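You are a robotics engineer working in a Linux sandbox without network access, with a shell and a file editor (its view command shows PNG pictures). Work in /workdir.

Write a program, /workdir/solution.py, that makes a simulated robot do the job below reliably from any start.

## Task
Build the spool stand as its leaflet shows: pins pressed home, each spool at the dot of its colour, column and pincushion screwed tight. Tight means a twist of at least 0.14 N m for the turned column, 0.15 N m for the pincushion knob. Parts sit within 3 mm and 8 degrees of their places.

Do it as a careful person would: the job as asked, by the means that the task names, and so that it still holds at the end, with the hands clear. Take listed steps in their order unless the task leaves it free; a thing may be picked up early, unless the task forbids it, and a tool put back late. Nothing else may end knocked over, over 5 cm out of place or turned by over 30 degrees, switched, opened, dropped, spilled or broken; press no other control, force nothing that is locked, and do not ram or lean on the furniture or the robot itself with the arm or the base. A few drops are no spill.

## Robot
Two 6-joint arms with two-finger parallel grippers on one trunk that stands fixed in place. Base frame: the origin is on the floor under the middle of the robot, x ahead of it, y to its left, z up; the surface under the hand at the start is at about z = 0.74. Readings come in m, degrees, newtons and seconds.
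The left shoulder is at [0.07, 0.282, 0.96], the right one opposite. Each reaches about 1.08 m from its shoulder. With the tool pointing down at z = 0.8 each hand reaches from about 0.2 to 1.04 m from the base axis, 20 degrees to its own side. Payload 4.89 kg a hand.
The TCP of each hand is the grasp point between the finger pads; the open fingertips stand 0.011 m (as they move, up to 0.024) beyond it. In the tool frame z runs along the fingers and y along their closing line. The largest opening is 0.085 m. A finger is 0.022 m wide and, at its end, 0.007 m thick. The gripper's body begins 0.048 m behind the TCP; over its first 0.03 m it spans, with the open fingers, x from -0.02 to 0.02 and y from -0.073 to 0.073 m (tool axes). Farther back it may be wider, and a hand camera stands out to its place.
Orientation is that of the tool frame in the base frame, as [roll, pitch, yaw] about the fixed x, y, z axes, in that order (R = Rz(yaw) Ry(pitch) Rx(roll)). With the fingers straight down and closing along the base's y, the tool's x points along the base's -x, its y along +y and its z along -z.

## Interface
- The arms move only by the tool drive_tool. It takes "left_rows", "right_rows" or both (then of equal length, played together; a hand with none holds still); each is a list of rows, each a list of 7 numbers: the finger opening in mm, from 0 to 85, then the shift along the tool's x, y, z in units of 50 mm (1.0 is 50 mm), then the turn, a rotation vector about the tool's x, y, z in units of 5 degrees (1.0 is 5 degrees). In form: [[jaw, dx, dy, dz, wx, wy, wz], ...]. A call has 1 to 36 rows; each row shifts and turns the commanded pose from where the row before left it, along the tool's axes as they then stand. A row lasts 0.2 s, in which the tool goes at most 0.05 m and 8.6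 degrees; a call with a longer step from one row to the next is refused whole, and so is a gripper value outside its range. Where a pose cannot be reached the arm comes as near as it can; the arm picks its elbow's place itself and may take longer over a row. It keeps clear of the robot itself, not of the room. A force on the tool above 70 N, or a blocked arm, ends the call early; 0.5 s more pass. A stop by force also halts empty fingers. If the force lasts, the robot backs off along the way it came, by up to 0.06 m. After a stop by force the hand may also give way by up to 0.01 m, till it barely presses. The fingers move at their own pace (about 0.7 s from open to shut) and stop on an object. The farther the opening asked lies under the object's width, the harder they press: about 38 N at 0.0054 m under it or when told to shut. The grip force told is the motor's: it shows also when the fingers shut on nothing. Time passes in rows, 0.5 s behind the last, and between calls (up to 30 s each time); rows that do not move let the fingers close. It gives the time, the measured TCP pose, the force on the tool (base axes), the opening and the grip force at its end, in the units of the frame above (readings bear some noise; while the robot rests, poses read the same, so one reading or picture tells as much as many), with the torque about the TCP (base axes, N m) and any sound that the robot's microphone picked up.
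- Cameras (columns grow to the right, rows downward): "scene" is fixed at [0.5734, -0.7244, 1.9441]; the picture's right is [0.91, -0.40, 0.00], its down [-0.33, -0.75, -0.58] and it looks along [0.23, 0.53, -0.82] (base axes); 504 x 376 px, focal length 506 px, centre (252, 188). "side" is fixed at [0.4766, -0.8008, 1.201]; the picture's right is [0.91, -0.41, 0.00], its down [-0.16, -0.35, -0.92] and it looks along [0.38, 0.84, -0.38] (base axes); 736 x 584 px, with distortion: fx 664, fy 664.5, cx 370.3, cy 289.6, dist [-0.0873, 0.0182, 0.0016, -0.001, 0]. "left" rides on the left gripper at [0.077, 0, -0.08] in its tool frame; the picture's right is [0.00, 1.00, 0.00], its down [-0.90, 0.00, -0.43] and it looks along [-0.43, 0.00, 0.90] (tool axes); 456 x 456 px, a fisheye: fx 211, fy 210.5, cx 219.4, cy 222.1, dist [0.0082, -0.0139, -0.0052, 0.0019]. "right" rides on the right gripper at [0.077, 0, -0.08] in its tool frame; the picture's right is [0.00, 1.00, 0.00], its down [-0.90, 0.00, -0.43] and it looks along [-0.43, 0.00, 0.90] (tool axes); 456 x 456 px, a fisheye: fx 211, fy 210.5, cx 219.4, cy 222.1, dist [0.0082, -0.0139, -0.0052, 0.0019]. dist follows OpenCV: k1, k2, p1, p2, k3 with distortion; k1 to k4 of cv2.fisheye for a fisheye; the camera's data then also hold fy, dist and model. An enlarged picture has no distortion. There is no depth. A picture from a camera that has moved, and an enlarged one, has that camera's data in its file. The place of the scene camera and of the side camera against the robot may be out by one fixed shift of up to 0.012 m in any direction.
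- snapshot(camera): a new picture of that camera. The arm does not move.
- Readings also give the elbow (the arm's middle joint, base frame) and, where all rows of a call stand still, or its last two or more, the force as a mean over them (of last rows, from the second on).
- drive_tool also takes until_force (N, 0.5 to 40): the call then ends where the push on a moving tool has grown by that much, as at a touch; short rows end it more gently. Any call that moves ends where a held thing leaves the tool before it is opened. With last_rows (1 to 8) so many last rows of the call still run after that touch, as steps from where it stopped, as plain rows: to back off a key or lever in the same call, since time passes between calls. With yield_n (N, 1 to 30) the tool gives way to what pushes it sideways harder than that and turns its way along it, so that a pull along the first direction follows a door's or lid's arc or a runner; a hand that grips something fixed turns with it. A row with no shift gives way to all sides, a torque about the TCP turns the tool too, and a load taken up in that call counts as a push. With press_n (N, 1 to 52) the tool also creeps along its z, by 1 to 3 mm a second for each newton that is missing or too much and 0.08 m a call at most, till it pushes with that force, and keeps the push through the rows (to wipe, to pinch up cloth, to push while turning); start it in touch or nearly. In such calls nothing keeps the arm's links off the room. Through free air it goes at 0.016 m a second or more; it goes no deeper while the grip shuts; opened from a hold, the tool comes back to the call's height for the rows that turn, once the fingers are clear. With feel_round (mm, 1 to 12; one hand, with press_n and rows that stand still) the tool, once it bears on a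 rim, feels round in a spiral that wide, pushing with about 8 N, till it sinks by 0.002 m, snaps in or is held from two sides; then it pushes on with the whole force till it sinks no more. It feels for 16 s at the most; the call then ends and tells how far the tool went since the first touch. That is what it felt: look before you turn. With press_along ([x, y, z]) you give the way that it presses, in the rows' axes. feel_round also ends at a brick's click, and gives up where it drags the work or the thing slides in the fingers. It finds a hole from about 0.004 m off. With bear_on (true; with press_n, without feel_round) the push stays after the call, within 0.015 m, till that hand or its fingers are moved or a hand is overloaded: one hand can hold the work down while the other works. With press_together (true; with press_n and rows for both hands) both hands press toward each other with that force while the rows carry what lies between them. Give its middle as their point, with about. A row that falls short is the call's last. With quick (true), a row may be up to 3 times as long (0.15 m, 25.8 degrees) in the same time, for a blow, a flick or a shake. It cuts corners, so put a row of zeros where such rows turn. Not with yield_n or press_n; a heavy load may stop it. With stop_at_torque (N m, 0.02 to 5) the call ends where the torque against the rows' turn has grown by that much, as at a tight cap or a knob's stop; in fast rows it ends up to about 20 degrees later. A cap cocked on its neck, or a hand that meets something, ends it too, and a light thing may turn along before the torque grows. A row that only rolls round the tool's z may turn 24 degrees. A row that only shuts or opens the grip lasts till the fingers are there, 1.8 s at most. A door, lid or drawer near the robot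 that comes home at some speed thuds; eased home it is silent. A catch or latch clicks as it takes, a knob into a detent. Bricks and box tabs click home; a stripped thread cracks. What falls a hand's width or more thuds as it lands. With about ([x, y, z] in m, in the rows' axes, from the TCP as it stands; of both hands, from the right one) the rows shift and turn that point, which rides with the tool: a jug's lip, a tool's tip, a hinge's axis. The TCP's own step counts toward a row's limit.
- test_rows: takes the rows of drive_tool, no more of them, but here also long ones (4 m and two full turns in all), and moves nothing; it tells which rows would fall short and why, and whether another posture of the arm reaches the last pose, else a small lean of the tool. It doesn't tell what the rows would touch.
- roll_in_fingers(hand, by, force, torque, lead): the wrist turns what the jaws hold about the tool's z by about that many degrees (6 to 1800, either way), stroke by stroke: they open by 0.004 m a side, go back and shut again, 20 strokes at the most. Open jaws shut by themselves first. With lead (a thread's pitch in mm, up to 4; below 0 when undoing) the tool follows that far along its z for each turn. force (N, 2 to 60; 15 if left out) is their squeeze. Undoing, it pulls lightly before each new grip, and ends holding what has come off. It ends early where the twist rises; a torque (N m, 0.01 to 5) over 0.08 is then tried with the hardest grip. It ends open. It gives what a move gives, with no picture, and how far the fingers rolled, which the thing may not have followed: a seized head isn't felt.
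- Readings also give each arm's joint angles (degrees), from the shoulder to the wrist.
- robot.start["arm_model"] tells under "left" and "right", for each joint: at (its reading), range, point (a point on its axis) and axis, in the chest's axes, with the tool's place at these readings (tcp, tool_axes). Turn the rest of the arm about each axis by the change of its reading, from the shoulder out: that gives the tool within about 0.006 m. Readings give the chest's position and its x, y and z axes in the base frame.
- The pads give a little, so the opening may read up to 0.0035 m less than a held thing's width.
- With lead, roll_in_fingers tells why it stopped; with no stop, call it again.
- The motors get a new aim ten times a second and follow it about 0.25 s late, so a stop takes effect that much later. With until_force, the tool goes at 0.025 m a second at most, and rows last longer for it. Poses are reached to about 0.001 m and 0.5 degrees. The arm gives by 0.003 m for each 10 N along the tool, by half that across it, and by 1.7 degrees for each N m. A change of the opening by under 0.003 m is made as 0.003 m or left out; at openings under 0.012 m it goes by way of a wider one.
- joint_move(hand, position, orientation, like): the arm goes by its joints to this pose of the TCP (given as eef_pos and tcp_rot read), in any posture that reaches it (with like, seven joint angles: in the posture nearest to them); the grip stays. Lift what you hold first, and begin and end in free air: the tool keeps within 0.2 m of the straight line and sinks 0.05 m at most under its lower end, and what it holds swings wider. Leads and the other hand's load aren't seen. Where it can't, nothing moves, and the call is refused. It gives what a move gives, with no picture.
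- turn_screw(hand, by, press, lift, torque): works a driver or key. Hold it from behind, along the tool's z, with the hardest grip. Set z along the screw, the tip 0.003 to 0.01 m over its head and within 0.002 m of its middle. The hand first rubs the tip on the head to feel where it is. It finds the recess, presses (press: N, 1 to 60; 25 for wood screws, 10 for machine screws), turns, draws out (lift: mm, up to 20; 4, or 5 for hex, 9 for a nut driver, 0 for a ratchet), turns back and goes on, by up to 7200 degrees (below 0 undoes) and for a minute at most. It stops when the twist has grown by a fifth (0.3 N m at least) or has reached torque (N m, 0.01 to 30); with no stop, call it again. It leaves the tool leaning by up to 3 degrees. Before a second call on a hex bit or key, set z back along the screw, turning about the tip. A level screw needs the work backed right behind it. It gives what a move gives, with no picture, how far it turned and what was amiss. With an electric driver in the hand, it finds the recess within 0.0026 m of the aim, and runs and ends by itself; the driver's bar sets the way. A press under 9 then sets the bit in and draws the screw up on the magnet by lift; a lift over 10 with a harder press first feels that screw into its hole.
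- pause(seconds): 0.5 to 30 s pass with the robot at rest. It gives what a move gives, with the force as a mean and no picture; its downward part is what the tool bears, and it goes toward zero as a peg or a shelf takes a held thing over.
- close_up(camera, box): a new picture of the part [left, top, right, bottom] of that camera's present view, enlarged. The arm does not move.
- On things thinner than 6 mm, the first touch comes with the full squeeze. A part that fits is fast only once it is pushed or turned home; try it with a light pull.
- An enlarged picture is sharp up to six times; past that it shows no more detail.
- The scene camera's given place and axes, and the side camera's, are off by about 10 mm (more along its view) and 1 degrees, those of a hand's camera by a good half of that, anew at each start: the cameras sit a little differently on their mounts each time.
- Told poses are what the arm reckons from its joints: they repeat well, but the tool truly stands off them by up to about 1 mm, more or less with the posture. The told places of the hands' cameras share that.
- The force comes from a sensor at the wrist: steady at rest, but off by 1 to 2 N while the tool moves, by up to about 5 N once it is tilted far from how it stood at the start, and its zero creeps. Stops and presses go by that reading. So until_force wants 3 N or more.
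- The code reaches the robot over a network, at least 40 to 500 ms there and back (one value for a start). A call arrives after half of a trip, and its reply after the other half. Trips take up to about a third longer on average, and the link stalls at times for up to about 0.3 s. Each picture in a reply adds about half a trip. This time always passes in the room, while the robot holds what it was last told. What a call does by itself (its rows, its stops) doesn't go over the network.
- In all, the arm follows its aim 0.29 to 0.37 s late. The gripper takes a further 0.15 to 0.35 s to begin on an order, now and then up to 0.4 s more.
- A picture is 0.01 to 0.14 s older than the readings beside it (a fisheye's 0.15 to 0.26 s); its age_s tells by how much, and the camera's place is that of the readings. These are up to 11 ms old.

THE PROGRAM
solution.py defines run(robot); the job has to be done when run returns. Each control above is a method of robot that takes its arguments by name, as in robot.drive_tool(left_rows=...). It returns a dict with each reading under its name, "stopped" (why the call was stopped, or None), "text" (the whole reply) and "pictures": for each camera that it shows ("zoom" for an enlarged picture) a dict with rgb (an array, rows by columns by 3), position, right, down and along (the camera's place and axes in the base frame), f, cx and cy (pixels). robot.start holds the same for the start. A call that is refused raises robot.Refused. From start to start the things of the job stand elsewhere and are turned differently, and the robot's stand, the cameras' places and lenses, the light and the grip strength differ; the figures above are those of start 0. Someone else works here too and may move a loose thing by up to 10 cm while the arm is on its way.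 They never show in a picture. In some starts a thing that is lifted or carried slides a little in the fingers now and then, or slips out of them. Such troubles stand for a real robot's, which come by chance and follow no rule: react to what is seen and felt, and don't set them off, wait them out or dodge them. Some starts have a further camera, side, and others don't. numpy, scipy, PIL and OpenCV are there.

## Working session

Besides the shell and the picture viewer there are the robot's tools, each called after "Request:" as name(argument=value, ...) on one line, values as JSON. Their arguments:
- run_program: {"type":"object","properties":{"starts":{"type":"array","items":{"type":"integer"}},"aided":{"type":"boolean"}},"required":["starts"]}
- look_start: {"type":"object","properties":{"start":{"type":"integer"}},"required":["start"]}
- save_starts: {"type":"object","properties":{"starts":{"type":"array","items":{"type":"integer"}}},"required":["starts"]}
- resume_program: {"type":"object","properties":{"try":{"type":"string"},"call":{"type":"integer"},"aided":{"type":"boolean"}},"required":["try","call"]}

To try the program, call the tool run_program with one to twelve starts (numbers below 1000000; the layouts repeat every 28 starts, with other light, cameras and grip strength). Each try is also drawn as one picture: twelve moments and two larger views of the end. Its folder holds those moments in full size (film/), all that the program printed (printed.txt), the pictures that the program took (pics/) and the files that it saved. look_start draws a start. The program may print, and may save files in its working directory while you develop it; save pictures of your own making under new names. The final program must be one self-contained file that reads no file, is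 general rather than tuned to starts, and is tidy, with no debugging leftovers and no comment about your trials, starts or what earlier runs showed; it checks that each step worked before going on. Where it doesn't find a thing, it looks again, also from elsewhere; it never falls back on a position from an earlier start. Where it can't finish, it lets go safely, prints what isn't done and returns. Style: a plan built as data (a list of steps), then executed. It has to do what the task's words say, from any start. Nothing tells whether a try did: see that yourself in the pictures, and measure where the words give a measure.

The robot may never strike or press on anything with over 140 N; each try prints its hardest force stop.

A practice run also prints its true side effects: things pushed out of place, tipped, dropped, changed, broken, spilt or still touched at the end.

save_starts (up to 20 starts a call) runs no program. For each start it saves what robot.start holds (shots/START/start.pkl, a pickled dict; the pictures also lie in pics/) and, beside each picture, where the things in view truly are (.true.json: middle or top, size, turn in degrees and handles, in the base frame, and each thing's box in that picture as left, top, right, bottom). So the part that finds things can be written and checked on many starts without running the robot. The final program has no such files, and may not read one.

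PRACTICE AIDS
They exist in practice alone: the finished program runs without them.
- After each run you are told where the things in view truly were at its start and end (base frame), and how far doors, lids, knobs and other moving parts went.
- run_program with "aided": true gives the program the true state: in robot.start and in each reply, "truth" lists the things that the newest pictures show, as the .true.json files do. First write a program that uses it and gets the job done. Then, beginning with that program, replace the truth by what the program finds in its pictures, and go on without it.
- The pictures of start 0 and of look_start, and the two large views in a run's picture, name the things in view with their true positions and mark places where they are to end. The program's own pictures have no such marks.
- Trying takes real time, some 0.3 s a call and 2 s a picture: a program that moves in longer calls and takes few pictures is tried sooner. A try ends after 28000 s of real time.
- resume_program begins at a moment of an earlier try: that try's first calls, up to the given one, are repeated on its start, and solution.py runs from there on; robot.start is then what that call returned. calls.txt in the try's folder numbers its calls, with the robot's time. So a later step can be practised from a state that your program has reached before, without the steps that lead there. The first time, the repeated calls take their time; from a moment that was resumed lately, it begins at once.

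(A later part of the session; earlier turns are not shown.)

```bash
cd /workdir && cat src/devlog.py; rm -rf src_v6; cp -r src src_v6; ./build.sh && (time OMP_NUM_THREADS=1 timeout 500 python t_mock.py 5 2>&1 | tail -15)
```

```text
# ---------------------------------------------------------------- development logging (not in the final program)
import time as _time, traceback as _tb, pickle as _pickle
np.set_printoptions(precision=1, suppress=True, linewidth=250)
_log = open("log.txt", "w", buffering=1)
_state = dict(call=0, t=0.0, truth=[], pic=0, builder=None)
def L(*a): print(f"[{_state['call']} {_state['t']:.0f}s]", *a, file=_log)
class _Robot:
    def __init__(s, r): s.r, s.start, s.Refused = r, r.start, r.Refused
    def __getattr__(s, name):
        def call(**k):
            _state['call'] += 1
            r = getattr(s.r, name)(**k)
            _state['t'] = r.get('t', _state['t'])
            if r.get('truth'): _state['truth'] = r['truth']
            if name == 'drive_tool':
                h = 'left' if 'left_rows' in k else 'right'; rows = k[h + '_rows']
                o = {a: (round(b, 2) if isinstance(b, float) else b) for a, b in k.items() if not a.endswith('rows') and a != 'press_along'}
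                extra = {a: b for a, b in r.items() if a not in s.start and a not in ('truth',) and 'allow' not in a and 'mean force' not in a}
                if o or r['stopped'] or extra or len(rows) <= 6:
                    L(f"    {h[0]} n{len(rows)}", o or '', np.array(r[h + '_eef_pos']) * 1000, 'roll', r[h + '_joint angles'][6], 'F', np.array(r.get(h + '_mean force', r[h + '_ft_force'])), 'Tz', r[h + '_ft_torque'][2], 'gap', round(r[h + '_finger_gap'] * 1000, 1), 'gf', r[h + '_grip_force'], (r['stopped'] or '')[:130], extra or '')
            return r
        return call
def _overlay(view, thing, pose, name, others=()):
    k = 2 if view.size.max() < 700 else 1
    im = cv2.resize(view.rgb.astype(np.uint8)[:, :, ::-1], None, fx=k, fy=k, interpolation=cv2.INTER_CUBIC)
    p, _ = view.outline(bodies_of(thing.shape.solids, pose), [*view.fingers, *bulk_of(others)])
    for q in view.project(p):
        x, y = np.round((q + .5) * k - .5).astype(int)
        if 0 <= y < im.shape[0] and 0 <= x < im.shape[1]: im[y:y + k, x:x + k] = (255, 255, 0)
    cv2.imwrite(f"v{_state['call']:04d}_{name}_{thing.name.replace(' ', '')}.jpg", im, [cv2.IMWRITE_JPEG_QUALITY, 88])
def _truth(thing, pose=None):
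    pose = thing.pose if pose is None else pose
    key = dict(knob='pincushion', pin='spool pin', bobbin='full bobbin').get(thing.name.split()[0], thing.name.split()[0] + (' quilt' if 'spool' in thing.name else ''))
    c = [((np.array(t['centre']) - carry(pose, [0, 0, thing.shape.height / 2])) * 1000, t) for t in _state['truth'] if key in t['name']]
    if not c: return ''
    d, t = min(c, key=lambda e: np.linalg.norm(e[0]))
    return f"truth-est {d}" + (f" yaw {t['yaw']} est {heading(pose[:, 0]) / DEG:.1f}" if thing.shape.keyed else '') + (f" tilt {t['tilt']}" if t['tilt'] else '')
def _wrap(owner, name, before=None, after=None):
    f = getattr(owner, name); static = isinstance(vars(owner)[name], staticmethod)
    def g(*a, **k):
        memo = before(*a, **k) if before else None
        r = f(*a, **k)
        if after: after(r, memo, *a, **k)
        return r
    setattr(owner, name, staticmethod(g) if static else g)
_refine = refine
def refine(*a, **k):
    r = _refine(*a, **k); _state['share'] = r[1]
    return r
def _moved(thing, old):
    ref = thing.host.pose if isinstance(thing.host, Hand) else np.eye(4)
    d = ref[:3, :3].T @ (thing.middle - carry(old, thing.shape.middle)) * 1000
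    w = ref[:3, :3].T @ old[:3, :3] @ rotation_between(old, thing.pose) / DEG
    return f"moved {d} turned {w} at {thing.middle * 1000}"
def _after_fit(r, old, bench, view, thing, *a, **k):
    held = isinstance(thing.host, Hand)
    L(f"  fit {thing.name}{' in hand' * held} share {_state['share']:.2f}", _moved(thing, _state['held'] if held else old), _truth(thing))
    _overlay(view, thing, thing.pose, 'fit', bench.others(thing))
_wrap(Bench, 'fit', lambda b, v, t, *a, **k: t.pose, _after_fit)
_wrap(Builder, 'sight_load', lambda b, h: _state.update(held=h.load.pose))
_settle = settle
def settle(view, covered, thing, pose, reach, others):
    score, new = _settle(view, covered, thing, pose, reach, others)
    if view.size.max() < 700:
        L(f"  settle {thing.name} score {score:.2f} moved {(new - pose)[:3, 3] * 1000} at {carry(new, thing.shape.middle) * 1000}", _truth(thing, new))
        _overlay(view, thing, new, 'set')
    return score, new
_wrap(Bench, 'recognise', None, lambda r, m, b, views, t, anew: L(f"  recognise {t.name} {r[0]:.2f}", '' if r[1] is None else f"{carry(r[1], t.shape.middle) * 1000} tipped {tipped(r[1])} {_truth(t, r[1])}"))
_wrap(Hand, 'panorama', None, lambda v, m, h: cv2.imwrite(f"v{_state['call']:04d}_pano.jpg", v.rgb.astype(np.uint8)[::-1, ::-1, ::-1]))
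_wrap(Bench, 'calibrate', None, lambda r, m, b, h: L('calibrated', h.name, h.lens_error[:3, 3] * 1000, rotation_between(np.eye(4), h.lens_error) / DEG * 10, round(h.height_error * 1000, 2), b.things['base'].pose[:3, 3] * 1000))
_HAND = ('height_error', 'lens_error', 'table_colour', 'force_zero', 'torque_zero', 'aim', 'pose', 'opening', 'gap', 'roll', 'mount', 'parked', 'force', 'torque', 'heard', 'arrivals')
def _dump(b, fresh, prefix='s', ahead=0):
    st = dict(step=_state.get('step', 0), fresh=fresh, things={n: (t.host and t.host.name, t.seat, t.fast, t.upset) for n, t in b.bench.things.items()},
              hands={h.name: dict({k: getattr(h, k) for k in _HAND}, load=h.load and h.load.name, grasp=h.grasp and dict(vars(h.grasp)),
                                  fisheye=dict(f=h.fisheye['f'], cx=h.fisheye['cx'], cy=h.fisheye['cy'], rgb=range(456))) for h in b.bench.hands})
    _pickle.dump(dict(st, looker=_state.get('looker')), open(f"{prefix}{_state['call'] + ahead:04d}.pkl", 'wb'))
_wrap(Hand, 'look', lambda h, *a: (_state.update(looker=h.name), _dump(_state['builder'], True, 'p', 1)))
_wrap(Hand, 'panorama', lambda h: (_state.update(looker=h.name), _dump(_state['builder'], True, 'p', 6)))
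def _restore(robot, st):
    b = Builder.__new__(Builder); bench = b.bench = Bench.__new__(Bench); bench.hands = []
    bench.things = {name: Thing(name, shape) for name, shape in THINGS.items()}
    bench.detours = itertools.cycle(25 * MM * circle(7)[[4, 1, 5, 2, 6, 3, 0]])
    for name, side in (('left', 1), ('right', -1)):
        h = Hand.__new__(Hand); vars(h).update(st['hands'][name], robot=robot, name=name, side=side)
        h.load, h.grasp = h.load and bench.things[h.load], h.grasp and Grasp(**h.grasp); bench.hands.append(h)
    hosts = dict(bench.things, left=bench.hands[0], right=bench.hands[1])
    for n, (host, seat, fast, *upset) in st['things'].items():
        t = bench.things[n]; t.host, t.seat, t.fast, t.upset = host and hosts[host], seat, fast, any(upset)
    b.calibrated = set(bench.hands); bench.sides = [-0.44, 0.44] + [t.pose[1, 3] for t in bench.others()]
    return b
_wrap(Builder, 'attempt', lambda b, step, fresh: _state.update(builder=b, step=[s is step for s in PLAN].index(True)))
_wrap(Builder, 'perform', lambda b, s: (L('STEP', s.part), _dump(b, True)))
_wrap(Builder, 'prepare', lambda b: (L('PREPARE'), _dump(b, False)))
_wrap(Builder, 'take', lambda b, m: L(' take', m.thing.name, m.hand.name, 'slant', m.grasp.slant, 'for', m.step.joint, b.bench.seat_of(m.step)[:3, 3] * 1000))
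_wrap(Builder, 'release', lambda b, h, pose, host: L(' release', h.load.name, 'at', pose[:3, 3] * 1000))
_wrap(Builder, 'caught', None, lambda r, m, h: L('   caught', r, h.force))
def _left(r, m, b, mv):
    if _state.get('left') != _state['call']: L('      left', round(r * 1000, 1))
    _state['left'] = _state['call']
_wrap(Builder, 'left_to_go', None, _left)
_init = Trouble.__init__
def _trouble(s, *a): L('TROUBLE', *a); _init(s, *a)
Trouble.__init__ = _trouble
_DROPS = {}
def _traced(name):
    f = getattr(Builder, name)
    def g(*a):
        try: return f(*a)
        except Trouble: raise
        except Exception: L('EXCEPTION', _tb.format_exc()); raise
    setattr(Builder, name, g)
_traced('perform'); _traced('prepare')
_drive = Hand.drive
def _drive_dropping(hand, poses, *a, **k):
    poses = list(poses)
    if hand.load and hand.load.name in _DROPS and len(poses) > 6 and not a and not k:
        n = int(len(poses) * _DROPS.pop(hand.load.name)); L('INJECTED DROP', hand.load.name)
        _drive(hand, poses[:n], rest=0); hand.opening = hand.gap + 15 * MM; _drive(hand, poses[n:n + 1], rest=3); hand.opening = 0.0
        return _drive(hand, [], rest=1)
    return _drive(hand, poses, *a, **k)
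Hand.drive = _drive_dropping
_run, _RESUME, _INJECT = run, None, 0
def run(robot):
    t = _time.time()
    if _INJECT:
        rng = np.random.default_rng(int(abs(robot.start['left_eef_pos'][1]) * 1e4))
        pool = [s.part for s in PLAN[1:]]
        for name in rng.choice(pool, _INJECT, replace=False): _DROPS[str(name)] = rng.uniform(0.15, 0.9)
        L('will drop', _DROPS)
    try:
        if _RESUME:
            st = _pickle.loads(__import__('base64').b64decode(_RESUME[1])); _state['call'] = _RESUME[0]
            b = _restore(_Robot(robot), st)
            for k, step in list(enumerate(PLAN))[st['step']:_RESUME[2]]:
                if not b.attempt(step, fresh=st['fresh'] or k > st['step']): print('Not done', step.part); break
            b.withdraw()
        else: _run(_Robot(robot))
    except Exception: L(_tb.format_exc()); print(_tb.format_exc()[-700:])
    L('END real', round(_time.time() - t), 'cpu', round(_time.process_time()))
_wrap(Builder, 'check_heading', None, lambda r, m, b, h, s: L(' aligned', round(heading(b.bench.things['deck'].seat[:, 0]) / DEG, 1)))
1977 solution.py
The spool stand is built.
5 sim 907 real 89
real	1m29.653s
user	1m26.444s
sys	0m2.844s
```

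Request:
run_program(starts=[525,529,600,601,602,603,604,605,606,607,608,609], aided=false)

```text
start 525: the program ran to its end; ended at 1327 s after 541 calls; force stops 0; side effects: none; picture: runs/019_start525/film.png
truly, at the start (base frame, m): spool stand base middle [0.85, 0.029, 0.758], turned -85.0 degrees; red quilting spool middle [0.693, -0.195, 0.765], turned -138.0 degrees; yellow quilting spool middle [0.686, 0.001, 0.765], turned 167.0 degrees; green quilting spool middle [0.727, -0.331, 0.765], turned 141.0 degrees; blue quilting spool middle [0.891, -0.159, 0.765], turned -17.0 degrees; pink quilting spool middle [0.832, -0.224, 0.765], turned -57.0 degrees; bobbin deck middle [0.902, 0.345, 0.753], turned -114.0 degrees; steel thimble middle [0.634, 0.038, 0.751], turned -42.0 degrees; full bobbin middle [0.82, -0.138, 0.746], turned -82.0 degrees; full bobbin middle [0.754, -0.117, 0.746], turned -159.0 degrees; turned column middle [0.848, 0.165, 0.756], turned 0.0 degrees; pincushion knob middle [0.99, 0.127, 0.759], turned -12.0 degrees; brass spool pin middle [0.703, 0.369, 0.781], turned 157.0 degrees; brass spool pin middle [0.688, 0.332, 0.781], turned 157.0 degrees; brass spool pin middle [0.673, 0.295, 0.781], turned 157.0 degrees; brass spool pin middle [0.657, 0.258, 0.781], turned 157.0 degrees
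truly, at the end (base frame, m): spool stand base middle [0.74, -0.009, 0.758], turned -83.0 degrees; red quilting spool middle [0.686, -0.015, 0.789], turned -130.0 degrees; yellow quilting spool middle [0.73, -0.062, 0.789], turned -98.0 degrees; green quilting spool middle [0.788, -0.035, 0.789], turned -68.0 degrees; blue quilting spool middle [0.78, 0.028, 0.789], turned -19.0 degrees; pink quilting spool middle [0.717, 0.041, 0.789], turned -122.0 degrees; bobbin deck middle [0.74, -0.009, 0.892], turned -80.0 degrees; steel thimble middle [0.698, -0.017, 0.898], turned -2.0 degrees; full bobbin middle [0.768, -0.042, 0.893], turned -131.0 degrees; full bobbin middle [0.754, 0.031, 0.893], turned 16.0 degrees; turned column middle [0.74, -0.009, 0.84], turned -17.0 degrees; pincushion knob middle [0.74, -0.009, 0.924], turned -36.0 degrees; brass spool pin middle [0.686, -0.015, 0.785], turned 68.0 degrees; brass spool pin middle [0.73, -0.062, 0.785], turned 139.0 degrees; brass spool pin middle [0.788, -0.034, 0.785], turned 121.0 degrees; brass spool pin middle [0.78, 0.028, 0.785], turned -17.0 degrees
The spool stand is built.

start 529: the program ran to its end; ended at 1280 s after 541 calls; force stops 0; side effects: none; picture: runs/019_start529/film.png
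truly, at the start (base frame, m): spool stand base middle [0.737, -0.005, 0.758], turned 137.0 degrees; red quilting spool middle [0.738, -0.309, 0.765], turned 37.0 degrees; yellow quilting spool middle [0.711, -0.176, 0.765], turned 153.0 degrees; green quilting spool middle [0.802, -0.463, 0.765], turned 89.0 degrees; blue quilting spool middle [0.794, -0.177, 0.765], turned -138.0 degrees; pink quilting spool middle [0.805, -0.249, 0.765], turned -55.0 degrees; bobbin deck middle [0.889, 0.341, 0.753], turned 4.0 degrees; steel thimble middle [0.827, -0.333, 0.751], turned 179.0 degrees; full bobbin middle [0.99, -0.404, 0.746], turned 70.0 degrees; full bobbin middle [0.976, -0.093, 0.746], turned 79.0 degrees; turned column middle [0.975, 0.183, 0.756], turned 3.0 degrees; pincushion knob middle [0.89, -0.438, 0.759], turned 94.0 degrees; brass spool pin middle [0.774, 0.352, 0.781], turned 160.0 degrees; brass spool pin middle [0.76, 0.315, 0.781], turned 160.0 degrees; brass spool pin middle [0.746, 0.277, 0.781], turned 160.0 degrees; brass spool pin middle [0.732, 0.24, 0.781], turned 160.0 degrees
truly, at the end (base frame, m): spool stand base middle [0.738, -0.007, 0.758], turned 136.0 degrees; red quilting spool middle [0.777, 0.032, 0.789], turned -37.0 degrees; yellow quilting spool middle [0.713, 0.041, 0.789], turned 151.0 degrees; green quilting spool middle [0.685, -0.017, 0.789], turned 129.0 degrees; blue quilting spool middle [0.73, -0.061, 0.789], turned -71.0 degrees; pink quilting spool middle [0.787, -0.031, 0.789], turned 97.0 degrees; bobbin deck middle [0.738, -0.007, 0.892], turned 138.0 degrees; steel thimble middle [0.766, 0.025, 0.898], turned -133.0 degrees; full bobbin middle [0.696, 0.002, 0.893], turned 62.0 degrees; full bobbin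 middle [0.751, -0.049, 0.893], turned 172.0 degrees; turned column middle [0.738, -0.007, 0.84], turned -17.0 degrees; pincushion knob middle [0.738, -0.007, 0.924], turned 109.0 degrees; brass spool pin middle [0.776, 0.032, 0.785], turned -14.0 degrees; brass spool pin middle [0.713, 0.041, 0.785], turned 58.0 degrees; brass spool pin middle [0.685, -0.016, 0.785], turned 70.0 degrees; brass spool pin middle [0.73, -0.06, 0.785], turned 142.0 degrees
pink spool: the pink spool slipped out of the fingers
The spool stand is built.

start 600: the program ran to its end; ended at 1197 s after 493 calls; force stops 0; side effects: none; picture: runs/019_start600/film.png
truly, at the start (base frame, m): spool stand base middle [0.875, 0.128, 0.758], turned 12.0 degrees; red quilting spool middle [0.856, -0.154, 0.765], turned -178.0 degrees; yellow quilting spool middle [0.66, 0.005, 0.765], turned -60.0 degrees; green quilting spool middle [0.574, -0.102, 0.765], turned -8.0 degrees; blue quilting spool middle [0.926, -0.065, 0.765], turned 169.0 degrees; pink quilting spool middle [0.872, -0.009, 0.765], turned 93.0 degrees; bobbin deck middle [1.033, 0.411, 0.753], turned 161.0 degrees; steel thimble middle [0.732, 0.005, 0.751], turned 47.0 degrees; full bobbin middle [0.901, -0.18, 0.746], turned -119.0 degrees; full bobbin middle [0.785, -0.114, 0.746], turned -14.0 degrees; turned column middle [0.863, 0.32, 0.756], turned -140.0 degrees; pincushion knob middle [0.785, -0.022, 0.759], turned -90.0 degrees; brass spool pin middle [0.662, 0.437, 0.781], turned -144.0 degrees; brass spool pin middle [0.685, 0.404, 0.781], turned -144.0 degrees; brass spool pin middle [0.709, 0.372, 0.781], turned -144.0 degrees; brass spool pin middle [0.732, 0.339, 0.781], turned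 -144.0 degrees
truly, at the end (base frame, m): spool stand base middle [0.65, 0.121, 0.758], turned 10.0 degrees; red quilting spool middle [0.659, 0.067, 0.789], turned -122.0 degrees; yellow quilting spool middle [0.704, 0.114, 0.789], turned -124.0 degrees; green quilting spool middle [0.674, 0.17, 0.789], turned -63.0 degrees; blue quilting spool middle [0.611, 0.159, 0.789], turned 135.0 degrees; pink quilting spool middle [0.602, 0.095, 0.789], turned 105.0 degrees; bobbin deck middle [0.65, 0.121, 0.892], turned 13.0 degrees; steel thimble middle [0.659, 0.079, 0.898], turned 120.0 degrees; full bobbin middle [0.609, 0.134, 0.893], turned -137.0 degrees; full bobbin middle [0.682, 0.151, 0.893], turned -46.0 degrees; turned column middle [0.65, 0.121, 0.84], turned 56.0 degrees; pincushion knob middle [0.65, 0.121, 0.924], turned -111.0 degrees; brass spool pin middle [0.602, 0.095, 0.785], turned -168.0 degrees; brass spool pin middle [0.611, 0.158, 0.785], turned -104.0 degrees; brass spool pin middle [0.674, 0.169, 0.785], turned -176.0 degrees; brass spool pin middle [0.704, 0.113, 0.785], turned 112.0 degrees
The spool stand is built.

start 601: the program ran to its end; ended at 1633 s after 660 calls; force stops 0; side effects: none; picture: runs/019_start601/film.png
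truly, at the start (base frame, m): spool stand base middle [0.862, 0.007, 0.758], turned -2.0 degrees; red quilting spool middle [0.848, -0.286, 0.765], turned 176.0 degrees; yellow quilting spool middle [0.793, -0.144, 0.765], turned 164.0 degrees; green quilting spool middle [0.65, -0.375, 0.765], turned -122.0 degrees; blue quilting spool middle [0.895, -0.118, 0.765], turned 57.0 degrees; pink quilting spool middle [0.849, -0.213, 0.765], turned 163.0 degrees; bobbin deck middle [0.831, 0.366, 0.753], turned 40.0 degrees; steel thimble middle [0.671, -0.15, 0.751], turned 107.0 degrees; full bobbin middle [0.919, -0.302, 0.746], turned -78.0 degrees; full bobbin middle [0.901, -0.183, 0.746], turned 142.0 degrees; turned column middle [0.875, 0.21, 0.756], turned -175.0 degrees; pincushion knob middle [0.668, 0.016, 0.759], turned 78.0 degrees; brass spool pin middle [0.649, 0.257, 0.781], turned -169.0 degrees; brass spool pin middle [0.657, 0.218, 0.781], turned -169.0 degrees; brass spool pin middle [0.665, 0.179, 0.781], turned -169.0 degrees; brass spool pin middle [0.673, 0.139, 0.781], turned -169.0 degrees
truly, at the end (base frame, m): spool stand base middle [0.726, -0.02, 0.758], turned -4.0 degrees; red quilting spool middle [0.722, -0.075, 0.789], turned -129.0 degrees; yellow quilting spool middle [0.775, -0.041, 0.789], turned -53.0 degrees; green quilting spool middle [0.76, 0.022, 0.789], turned 153.0 degrees; blue quilting spool middle [0.696, 0.026, 0.789], turned 14.0 degrees; pink quilting spool middle [0.673, -0.034, 0.789], turned 178.0 degrees; bobbin deck middle [0.726, -0.021, 0.892], turned 0.0 degrees; steel thimble middle [0.725, -0.063, 0.898], turned -178.0 degrees; full bobbin middle [0.763, 0.001, 0.893], turned -48.0 degrees; full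 bobbin middle [0.689, 0.001, 0.893], turned 113.0 degrees; turned column middle [0.726, -0.02, 0.84], turned -34.0 degrees; pincushion knob middle [0.726, -0.02, 0.924], turned 45.0 degrees; brass spool pin middle [0.673, -0.033, 0.785], turned 164.0 degrees; brass spool pin middle [0.697, 0.026, 0.785], turned 92.0 degrees; brass spool pin middle [0.76, 0.021, 0.785], turned 19.0 degrees; brass spool pin middle [0.776, -0.041, 0.785], turned -112.0 degrees
deck: the deck slipped out of the fingers
deck: the deck slipped out of the fingers
deck: the deck slipped out of the fingers
The spool stand is built.

start 602: the program ran to its end; ended at 1177 s after 503 calls; force stops 0; side effects: none; picture: runs/019_start602/film.png
truly, at the start (base frame, m): spool stand base middle [0.753, 0.047, 0.758], turned -162.0 degrees; red quilting spool middle [0.862, -0.244, 0.765], turned -173.0 degrees; yellow quilting spool middle [0.915, -0.053, 0.765], turned 166.0 degrees; green quilting spool middle [0.724, -0.286, 0.765], turned -142.0 degrees; blue quilting spool middle [0.756, -0.107, 0.765], turned 100.0 degrees; pink quilting spool middle [0.845, -0.145, 0.765], turned 162.0 degrees; bobbin deck middle [0.855, 0.435, 0.753], turned 74.0 degrees; steel thimble middle [0.91, -0.181, 0.751], turned -68.0 degrees; full bobbin middle [1.014, -0.099, 0.746], turned -52.0 degrees; full bobbin middle [0.898, -0.406, 0.746], turned -23.0 degrees; turned column middle [0.965, 0.255, 0.756], turned -120.0 degrees; pincushion knob middle [0.862, 0.201, 0.759], turned -28.0 degrees; brass spool pin middle [0.716, 0.363, 0.781], turned 180.0 degrees; brass spool pin middle [0.716, 0.323, 0.781], turned 180.0 degrees; brass spool pin middle [0.715, 0.283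, 0.781], turned 180.0 degrees; brass spool pin middle [0.715, 0.243, 0.781], turned 180.0 degrees
truly, at the end (base frame, m): spool stand base middle [0.724, 0.027, 0.758], turned -164.0 degrees; red quilting spool middle [0.709, 0.08, 0.789], turned 142.0 degrees; yellow quilting spool middle [0.669, 0.029, 0.789], turned 179.0 degrees; green quilting spool middle [0.706, -0.023, 0.789], turned -72.0 degrees; blue quilting spool middle [0.767, -0.006, 0.789], turned -133.0 degrees; pink quilting spool middle [0.769, 0.057, 0.789], turned 151.0 degrees; bobbin deck middle [0.724, 0.027, 0.892], turned -161.0 degrees; steel thimble middle [0.711, 0.067, 0.898], turned -139.0 degrees; full bobbin middle [0.695, -0.005, 0.893], turned -18.0 degrees; full bobbin middle [0.766, 0.019, 0.893], turned -19.0 degrees; turned column middle [0.724, 0.027, 0.84], turned 151.0 degrees; pincushion knob middle [0.724, 0.027, 0.924], turned -72.0 degrees; brass spool pin middle [0.769, 0.057, 0.785], turned 49.0 degrees; brass spool pin middle [0.766, -0.006, 0.785], turned -128.0 degrees; brass spool pin middle [0.705, -0.023, 0.785], turned 160.0 degrees; brass spool pin middle [0.67, 0.029, 0.785], turned 103.0 degrees
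The spool stand is built.

start 603: the program ran to its end; ended at 1217 s after 528 calls; force stops 0; side effects: none; picture: runs/019_start603/film.png
truly, at the start (base frame, m): spool stand base middle [0.74, 0.1, 0.758], turned -127.0 degrees; red quilting spool middle [0.94, -0.192, 0.765], turned -13.0 degrees; yellow quilting spool middle [0.758, -0.088, 0.765], turned 75.0 degrees; green quilting spool middle [0.897, -0.257, 0.765], turned 132.0 degrees; blue quilting spool middle [0.967, 0.018, 0.765], turned 157.0 degrees; pink quilting spool middle [0.828, -0.068, 0.765], turned 56.0 degrees; bobbin deck middle [0.971, 0.35, 0.753], turned -98.0 degrees; steel thimble middle [0.755, -0.34, 0.751], turned 93.0 degrees; full bobbin middle [0.989, 0.123, 0.746], turned 40.0 degrees; full bobbin middle [0.97, -0.245, 0.746], turned -22.0 degrees; turned column middle [0.96, 0.234, 0.756], turned 58.0 degrees; pincushion knob middle [0.691, -0.066, 0.759], turned -115.0 degrees; brass spool pin middle [0.805, 0.438, 0.781], turned -170.0 degrees; brass spool pin middle [0.812, 0.398, 0.781], turned -170.0 degrees; brass spool pin middle [0.819, 0.359, 0.781], turned -170.0 degrees; brass spool pin middle [0.826, 0.319, 0.781], turned -170.0 degrees
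truly, at the end (base frame, m): spool stand base middle [0.7, 0.057, 0.758], turned -128.0 degrees; red quilting spool middle [0.657, 0.09, 0.789], turned -20.0 degrees; yellow quilting spool middle [0.656, 0.026, 0.789], turned 94.0 degrees; green quilting spool middle [0.715, 0.004, 0.789], turned -122.0 degrees; blue quilting spool middle [0.755, 0.055, 0.789], turned 36.0 degrees; pink quilting spool middle [0.719, 0.108, 0.789], turned -24.0 degrees; bobbin deck middle [0.7, 0.056, 0.892], turned -127.0 degrees; steel thimble middle [0.666, 0.082, 0.898], turned 56.0 degrees; full bobbin middle [0.695, 0.013, 0.893], turned 138.0 degrees; full bobbin middle [0.74, 0.073, 0.893], turned 0.0 degrees; turned column middle [0.7, 0.057, 0.84], turned -171.0 degrees; pincushion knob middle [0.7, 0.057, 0.924], turned 158.0 degrees; brass spool pin middle [0.719, 0.108, 0.785], turned 100.0 degrees; brass spool pin middle [0.754, 0.055, 0.785], turned -32.0 degrees; brass spool pin middle [0.715, 0.005, 0.785], turned -163.0 degrees; brass spool pin middle [0.656, 0.026, 0.785], turned 124.0 degrees
The spool stand is built.

start 604: the program ran to its end; ended at 1584 s after 563 calls; force stops 0; side effects: none; picture: runs/019_start604/film.png
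truly, at the start (base frame, m): spool stand base middle [0.85, 0.04, 0.758], turned -90.0 degrees; red quilting spool middle [0.793, -0.265, 0.765], turned 179.0 degrees; yellow quilting spool middle [0.775, -0.137, 0.765], turned -148.0 degrees; green quilting spool middle [0.726, -0.329, 0.765], turned -130.0 degrees; blue quilting spool middle [0.953, -0.166, 0.765], turned 177.0 degrees; pink quilting spool middle [0.651, -0.137, 0.765], turned -14.0 degrees; bobbin deck middle [1.09, 0.238, 0.753], turned 153.0 degrees; steel thimble middle [0.863, -0.27, 0.751], turned 157.0 degrees; full bobbin middle [0.981, -0.275, 0.746], turned -171.0 degrees; full bobbin middle [0.834, -0.342, 0.746], turned 97.0 degrees; turned column middle [0.889, 0.199, 0.756], turned 170.0 degrees; pincushion knob middle [0.87, -0.094, 0.759], turned 31.0 degrees; brass spool pin middle [0.86, 0.408, 0.781], turned 159.0 degrees; brass spool pin middle [0.845, 0.371, 0.781], turned 159.0 degrees; brass spool pin middle [0.831, 0.333, 0.781], turned 159.0 degrees; brass spool pin middle [0.816, 0.296, 0.781], turned 159.0 degrees
truly, at the end (base frame, m): spool stand base middle [0.743, -0.004, 0.758], turned -92.0 degrees; red quilting spool middle [0.689, -0.003, 0.789], turned -152.0 degrees; yellow quilting spool middle [0.725, -0.055, 0.789], turned -92.0 degrees; green quilting spool middle [0.786, -0.037, 0.789], turned 12.0 degrees; blue quilting spool middle [0.788, 0.026, 0.789], turned 167.0 degrees; pink quilting spool middle [0.728, 0.048, 0.789], turned -103.0 degrees; bobbin deck middle [0.743, -0.004, 0.892], turned -89.0 degrees; steel thimble middle [0.701, -0.005, 0.898], turned 159.0 degrees; full bobbin middle [0.766, -0.041, 0.893], turned -49.0 degrees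; full bobbin middle [0.764, 0.034, 0.893], turned 159.0 degrees; turned column middle [0.743, -0.004, 0.84], turned -17.0 degrees; pincushion knob middle [0.743, -0.004, 0.924], turned -50.0 degrees; brass spool pin middle [0.689, -0.002, 0.785], turned 58.0 degrees; brass spool pin middle [0.725, -0.055, 0.785], turned 130.0 degrees; brass spool pin middle [0.786, -0.037, 0.785], turned 112.0 degrees; brass spool pin middle [0.788, 0.027, 0.785], turned -26.0 degrees
knob: the knob is not where it was
The spool stand is built.

start 605: the program ran to its end; ended at 1374 s after 512 calls; force stops 0; side effects: none; picture: runs/019_start605/film.png
truly, at the start (base frame, m): spool stand base middle [0.772, 0.01, 0.758], turned 158.0 degrees; red quilting spool middle [0.853, -0.234, 0.765], turned 109.0 degrees; yellow quilting spool middle [0.713, -0.21, 0.765], turned -100.0 degrees; green quilting spool middle [0.856, -0.43, 0.765], turned -179.0 degrees; blue quilting spool middle [0.937, -0.076, 0.765], turned 174.0 degrees; pink quilting spool middle [0.786, -0.174, 0.765], turned 158.0 degrees; bobbin deck middle [0.88, 0.327, 0.753], turned -95.0 degrees; steel thimble middle [0.765, -0.301, 0.751], turned 39.0 degrees; full bobbin middle [0.96, -0.139, 0.746], turned 126.0 degrees; full bobbin middle [0.867, -0.137, 0.746], turned -156.0 degrees; turned column middle [1.024, 0.223, 0.756], turned 18.0 degrees; pincushion knob middle [0.931, -0.256, 0.759], turned 158.0 degrees; brass spool pin middle [0.732, 0.314, 0.781], turned 154.0 degrees; brass spool pin middle [0.714, 0.278, 0.781], turned 154.0 degrees; brass spool pin middle [0.696, 0.242, 0.781], turned 154.0 degrees; brass spool pin middle [0.679, 0.206, 0.781], turned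 154.0 degrees
truly, at the end (base frame, m): spool stand base middle [0.741, 0.002, 0.758], turned 157.0 degrees; red quilting spool middle [0.762, 0.053, 0.789], turned 26.0 degrees; yellow quilting spool middle [0.7, 0.038, 0.789], turned -111.0 degrees; green quilting spool middle [0.695, -0.026, 0.789], turned -133.0 degrees; blue quilting spool middle [0.754, -0.05, 0.789], turned -97.0 degrees; pink quilting spool middle [0.796, -0.002, 0.789], turned 169.0 degrees; bobbin deck middle [0.742, 0.003, 0.892], turned 160.0 degrees; steel thimble middle [0.756, 0.043, 0.898], turned 109.0 degrees; full bobbin middle [0.77, -0.03, 0.893], turned -119.0 degrees; full bobbin middle [0.7, -0.005, 0.893], turned -160.0 degrees; turned column middle [0.741, 0.002, 0.84], turned 46.0 degrees; pincushion knob middle [0.741, 0.002, 0.924], turned 164.0 degrees; brass spool pin middle [0.763, 0.052, 0.785], turned 7.0 degrees; brass spool pin middle [0.701, 0.038, 0.785], turned 64.0 degrees; brass spool pin middle [0.695, -0.025, 0.785], turned 91.0 degrees; brass spool pin middle [0.754, -0.05, 0.785], turned 163.0 degrees
The spool stand is built.

start 606: the program ran to its end; ended at 1397 s after 588 calls; force stops 0; side effects: none; picture: runs/019_start606/film.png
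truly, at the start (base frame, m): spool stand base middle [0.702, 0.06, 0.758], turned 111.0 degrees; red quilting spool middle [0.93, -0.25, 0.765], turned -101.0 degrees; yellow quilting spool middle [0.82, -0.103, 0.765], turned 87.0 degrees; green quilting spool middle [0.798, -0.386, 0.765], turned -91.0 degrees; blue quilting spool middle [0.978, -0.082, 0.765], turned 57.0 degrees; pink quilting spool middle [0.69, -0.198, 0.765], turned 145.0 degrees; bobbin deck middle [0.996, 0.372, 0.753], turned -125.0 degrees; steel thimble middle [0.878, -0.116, 0.751], turned -10.0 degrees; full bobbin middle [0.873, 0.012, 0.746], turned 85.0 degrees; full bobbin middle [0.767, -0.271, 0.746], turned 74.0 degrees; turned column middle [0.959, 0.204, 0.756], turned 16.0 degrees; pincushion knob middle [0.905, -0.401, 0.759], turned -35.0 degrees; brass spool pin middle [0.771, 0.389, 0.781], turned 168.0 degrees; brass spool pin middle [0.763, 0.35, 0.781], turned 168.0 degrees; brass spool pin middle [0.755, 0.311, 0.781], turned 168.0 degrees; brass spool pin middle [0.746, 0.272, 0.781], turned 168.0 degrees
truly, at the end (base frame, m): spool stand base middle [0.702, 0.062, 0.758], turned 110.0 degrees; red quilting spool middle [0.752, 0.08, 0.789], turned -51.0 degrees; yellow quilting spool middle [0.7, 0.116, 0.789], turned 14.0 degrees; green quilting spool middle [0.65, 0.077, 0.789], turned -63.0 degrees; blue quilting spool middle [0.671, 0.017, 0.789], turned 112.0 degrees; pink quilting spool middle [0.735, 0.019, 0.789], turned -102.0 degrees; bobbin deck middle [0.702, 0.062, 0.892], turned 113.0 degrees; steel thimble middle [0.742, 0.08, 0.898], turned -3.0 degrees; full bobbin middle [0.696, 0.019, 0.893], turned 137.0 degrees; full bobbin middle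 [0.667, 0.089, 0.893], turned 36.0 degrees; turned column middle [0.702, 0.062, 0.84], turned 40.0 degrees; pincushion knob middle [0.702, 0.062, 0.924], turned -17.0 degrees; brass spool pin middle [0.753, 0.08, 0.785], turned -40.0 degrees; brass spool pin middle [0.7, 0.116, 0.785], turned 31.0 degrees; brass spool pin middle [0.65, 0.077, 0.785], turned -136.0 degrees; brass spool pin middle [0.671, 0.017, 0.785], turned 70.0 degrees
column: the column slipped out of the fingers
pin 4: the pin 4 is not on its seat
The spool stand is built.

start 607: the program ran to its end; ended at 1749 s after 630 calls; force stops 0; side effects: none; picture: runs/019_start607/film.png
truly, at the start (base frame, m): spool stand base middle [0.661, 0.164, 0.758], turned -68.0 degrees; red quilting spool middle [0.901, -0.23, 0.765], turned -41.0 degrees; yellow quilting spool middle [0.705, -0.011, 0.765], turned -175.0 degrees; green quilting spool middle [0.791, -0.237, 0.765], turned 166.0 degrees; blue quilting spool middle [0.794, -0.044, 0.765], turned 62.0 degrees; pink quilting spool middle [0.664, -0.092, 0.765], turned -152.0 degrees; bobbin deck middle [0.912, 0.469, 0.753], turned -112.0 degrees; steel thimble middle [0.885, -0.297, 0.751], turned 120.0 degrees; full bobbin middle [0.954, 0.079, 0.746], turned -121.0 degrees; full bobbin middle [0.849, -0.203, 0.746], turned -156.0 degrees; turned column middle [0.927, 0.194, 0.756], turned -67.0 degrees; pincushion knob middle [1.028, -0.319, 0.759], turned 96.0 degrees; brass spool pin middle [0.728, 0.482, 0.781], turned -157.0 degrees; brass spool pin middle [0.743, 0.445, 0.781], turned -157.0 degrees; brass spool pin middle [0.759, 0.408, 0.781], turned -157.0 degrees; brass spool pin middle [0.774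, 0.371, 0.781], turned -157.0 degrees
truly, at the end (base frame, m): spool stand base middle [0.639, 0.129, 0.758], turned -70.0 degrees; red quilting spool middle [0.588, 0.11, 0.789], turned -131.0 degrees; yellow quilting spool middle [0.642, 0.075, 0.789], turned -98.0 degrees; green quilting spool middle [0.692, 0.115, 0.789], turned -28.0 degrees; blue quilting spool middle [0.669, 0.174, 0.789], turned 73.0 degrees; pink quilting spool middle [0.605, 0.172, 0.789], turned 141.0 degrees; bobbin deck middle [0.639, 0.129, 0.892], turned -66.0 degrees; steel thimble middle [0.599, 0.111, 0.898], turned 153.0 degrees; full bobbin middle [0.673, 0.104, 0.893], turned 39.0 degrees; full bobbin middle [0.643, 0.172, 0.893], turned -72.0 degrees; turned column middle [0.639, 0.129, 0.84], turned 48.0 degrees; pincushion knob middle [0.639, 0.129, 0.924], turned 122.0 degrees; brass spool pin middle [0.606, 0.172, 0.785], turned 147.0 degrees; brass spool pin middle [0.669, 0.174, 0.785], turned 25.0 degrees; brass spool pin middle [0.691, 0.115, 0.785], turned -118.0 degrees; brass spool pin middle [0.641, 0.075, 0.785], turned -27.0 degrees
column: the column slipped out of the fingers
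red spool: the red spool slipped out of the fingers
thimble: the thimble slipped out of the fingers
The spool stand is built.

start 608: the program ran to its end; ended at 1416 s after 560 calls; force stops 0; side effects: none; picture: runs/019_start608/film.png
truly, at the start (base frame, m): spool stand base middle [0.811, 0.177, 0.758], turned 8.0 degrees; red quilting spool middle [0.753, -0.065, 0.765], turned 147.0 degrees; yellow quilting spool middle [0.88, -0.009, 0.765], turned -71.0 degrees; green quilting spool middle [0.811, -0.193, 0.765], turned 150.0 degrees; blue quilting spool middle [0.74, 0.037, 0.765], turned 165.0 degrees; pink quilting spool middle [0.916, -0.153, 0.765], turned -125.0 degrees; bobbin deck middle [1.018, 0.359, 0.753], turned -115.0 degrees; steel thimble middle [0.864, -0.211, 0.751], turned -105.0 degrees; full bobbin middle [0.862, -0.075, 0.746], turned -156.0 degrees; full bobbin middle [0.955, 0.037, 0.746], turned 25.0 degrees; turned column middle [0.869, 0.306, 0.816], turned 176.0 degrees; pincushion knob middle [0.674, -0.155, 0.759], turned 120.0 degrees; brass spool pin middle [0.802, 0.476, 0.781], turned -176.0 degrees; brass spool pin middle [0.805, 0.436, 0.781], turned -176.0 degrees; brass spool pin middle [0.808, 0.396, 0.781], turned -176.0 degrees; brass spool pin middle [0.81, 0.356, 0.781], turned -176.0 degrees
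truly, at the end (base frame, m): spool stand base middle [0.642, 0.128, 0.758], turned 8.0 degrees; red quilting spool middle [0.649, 0.075, 0.789], turned -122.0 degrees; yellow quilting spool middle [0.696, 0.119, 0.789], turned 144.0 degrees; green quilting spool middle [0.668, 0.177, 0.789], turned 92.0 degrees; blue quilting spool middle [0.604, 0.167, 0.789], turned 164.0 degrees; pink quilting spool middle [0.593, 0.104, 0.789], turned -114.0 degrees; bobbin deck middle [0.642, 0.128, 0.892], turned 10.0 degrees; steel thimble middle [0.65, 0.086, 0.898], turned -5.0 degrees; full bobbin middle [0.675, 0.156, 0.893], turned 110.0 degrees; full bobbin middle [0.602, 0.142, 0.893], turned 20.0 degrees; turned column middle [0.642, 0.128, 0.84], turned 154.0 degrees; pincushion knob middle [0.642, 0.128, 0.924], turned 96.0 degrees; brass spool pin middle [0.593, 0.104, 0.785], turned 165.0 degrees; brass spool pin middle [0.604, 0.167, 0.785], turned 103.0 degrees; brass spool pin middle [0.667, 0.176, 0.785], turned 32.0 degrees; brass spool pin middle [0.695, 0.119, 0.785], turned -46.0 degrees
deck: the fingers missed the deck
The spool stand is built.

start 609: the program ran to its end; ended at 1567 s after 598 calls; force stops 0; side effects: none; picture: runs/019_start609/film.png
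truly, at the start (base frame, m): spool stand base middle [0.85, 0.029, 0.758], turned -85.0 degrees; red quilting spool middle [0.693, -0.195, 0.765], turned -138.0 degrees; yellow quilting spool middle [0.686, 0.001, 0.765], turned 167.0 degrees; green quilting spool middle [0.727, -0.331, 0.765], turned 141.0 degrees; blue quilting spool middle [0.891, -0.159, 0.765], turned -17.0 degrees; pink quilting spool middle [0.832, -0.224, 0.765], turned -57.0 degrees; bobbin deck middle [0.902, 0.345, 0.753], turned -114.0 degrees; steel thimble middle [0.634, 0.038, 0.751], turned -42.0 degrees; full bobbin middle [0.82, -0.138, 0.746], turned -82.0 degrees; full bobbin middle [0.754, -0.117, 0.746], turned -159.0 degrees; turned column middle [0.848, 0.165, 0.756], turned 0.0 degrees; pincushion knob middle [0.99, 0.127, 0.759], turned -12.0 degrees; brass spool pin middle [0.703, 0.369, 0.781], turned 157.0 degrees; brass spool pin middle [0.688, 0.332, 0.781], turned 157.0 degrees; brass spool pin middle [0.673, 0.295, 0.781], turned 157.0 degrees; brass spool pin middle [0.657, 0.258, 0.781], turned 157.0 degrees
truly, at the end (base frame, m): spool stand base middle [0.744, -0.003, 0.758], turned -91.0 degrees; red quilting spool middle [0.689, -0.002, 0.789], turned -139.0 degrees; yellow quilting spool middle [0.727, -0.054, 0.789], turned -106.0 degrees; green quilting spool middle [0.788, -0.036, 0.789], turned -76.0 degrees; blue quilting spool middle [0.788, 0.028, 0.789], turned -30.0 degrees; pink quilting spool middle [0.727, 0.049, 0.789], turned -129.0 degrees; bobbin deck middle [0.744, -0.003, 0.892], turned -88.0 degrees; steel thimble middle [0.701, -0.005, 0.898], turned -40.0 degrees; full bobbin middle [0.764, 0.036, 0.893], turned -35.0 degrees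; full bobbin middle [0.766, -0.039, 0.893], turned -128.0 degrees; turned column middle [0.744, -0.003, 0.84], turned -40.0 degrees; pincushion knob middle [0.744, -0.003, 0.924], turned -48.0 degrees; brass spool pin middle [0.689, -0.002, 0.785], turned 59.0 degrees; brass spool pin middle [0.726, -0.054, 0.785], turned 131.0 degrees; brass spool pin middle [0.787, -0.035, 0.785], turned 113.0 degrees; brass spool pin middle [0.788, 0.028, 0.785], turned -25.0 degrees
blue spool: the fingers missed the blue spool
The spool stand is built.
```

```bash
cd /workdir && ls runs/019_start600 | grep -v '^[psv][0-9]' ; cat t_drag.py; for d in runs/019_*; do echo $d $(grep -c snap $d/log.txt) snaps, $(grep -c -i crack $d/log.txt) cracks, $(grep -c -i thud $d/log.txt) thuds, $(grep aligned $d/log.txt | awk '{print $NF}') $(grep END $d/log.txt); done
```

```text
calls.txt
film
film.png
log.txt
pics
printed.txt
solution.py
import glob,re,sys,numpy as np
rows=[]
for d in sorted(glob.glob('runs/01[237]_start*')):
    L=open(d+'/log.txt').read().split('\n')
    cur=None; tz={}; zero=0; deck=[]; base={}
    for l in L:
        m=re.search(r'STEP (.*)',l)
        if m: cur=m.group(1)
        m=re.search(r" [lr] n3 +\[.* Tz (-?[\d.]+) gap ([\d.]+)",l)
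        if m and float(m[2])>(55 if cur=='knob' else 40): zero=float(m[1])
        m=re.search(r" [lr] n8 \{'press_n': [\d.]+\} .* Tz (-?[\d.]+)",l)
        if m and cur in('knob','column'): tz.setdefault(cur,[]).append(round(float(m[1])-zero,2))
        m=re.search(r'fit deck share.* yaw (-?[\d.]+) est',l)
        if m and cur=='knob': deck.append(float(m[1]))
        m=re.search(r'fit base.* yaw (-?[\d.]+) est',l)
        if m: base[cur]=float(m[1])
    if deck and 'knob' in tz: print(d[5:], 'drag',deck[-1]-deck[0],'pre',deck[-2]-deck[0], 'rel', deck[-1]-base.get('deck',0), 'col',tz['column'][-12:])
runs/019_start525 5 snaps, 0 cracks, 0 thuds, 3.0 [541 1327s] END real 3383 cpu 314
runs/019_start529 5 snaps, 0 cracks, 0 thuds, 2.6 [541 1280s] END real 3369 cpu 313
runs/019_start600 5 snaps, 0 cracks, 0 thuds, 2.8 [493 1197s] END real 3139 cpu 289
runs/019_start601 5 snaps, 0 cracks, 0 thuds, 4.1 [660 1633s] END real 3822 cpu 353
runs/019_start602 5 snaps, 0 cracks, 0 thuds, 2.9 [503 1177s] END real 3108 cpu 278
runs/019_start603 5 snaps, 0 cracks, 0 thuds, 0.7 [528 1217s] END real 3252 cpu 289
runs/019_start604 5 snaps, 0 cracks, 0 thuds, 2.9 [563 1583s] END real 3712 cpu 335
runs/019_start605 5 snaps, 0 cracks, 0 thuds, 2.8 [512 1374s] END real 3274 cpu 313
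runs/019_start606 5 snaps, 0 cracks, 0 thuds, 2.8 [588 1396s] END real 3397 cpu 337
runs/019_start607 5 snaps, 0 cracks, 0 thuds, 3.9 [630 1748s] END real 3798 cpu 411
runs/019_start608 5 snaps, 0 cracks, 0 thuds, 2.2 [560 1416s] END real 3505 cpu 314
runs/019_start609 5 snaps, 0 cracks, 0 thuds, 2.3 [598 1567s] END real 3736 cpu 337
```

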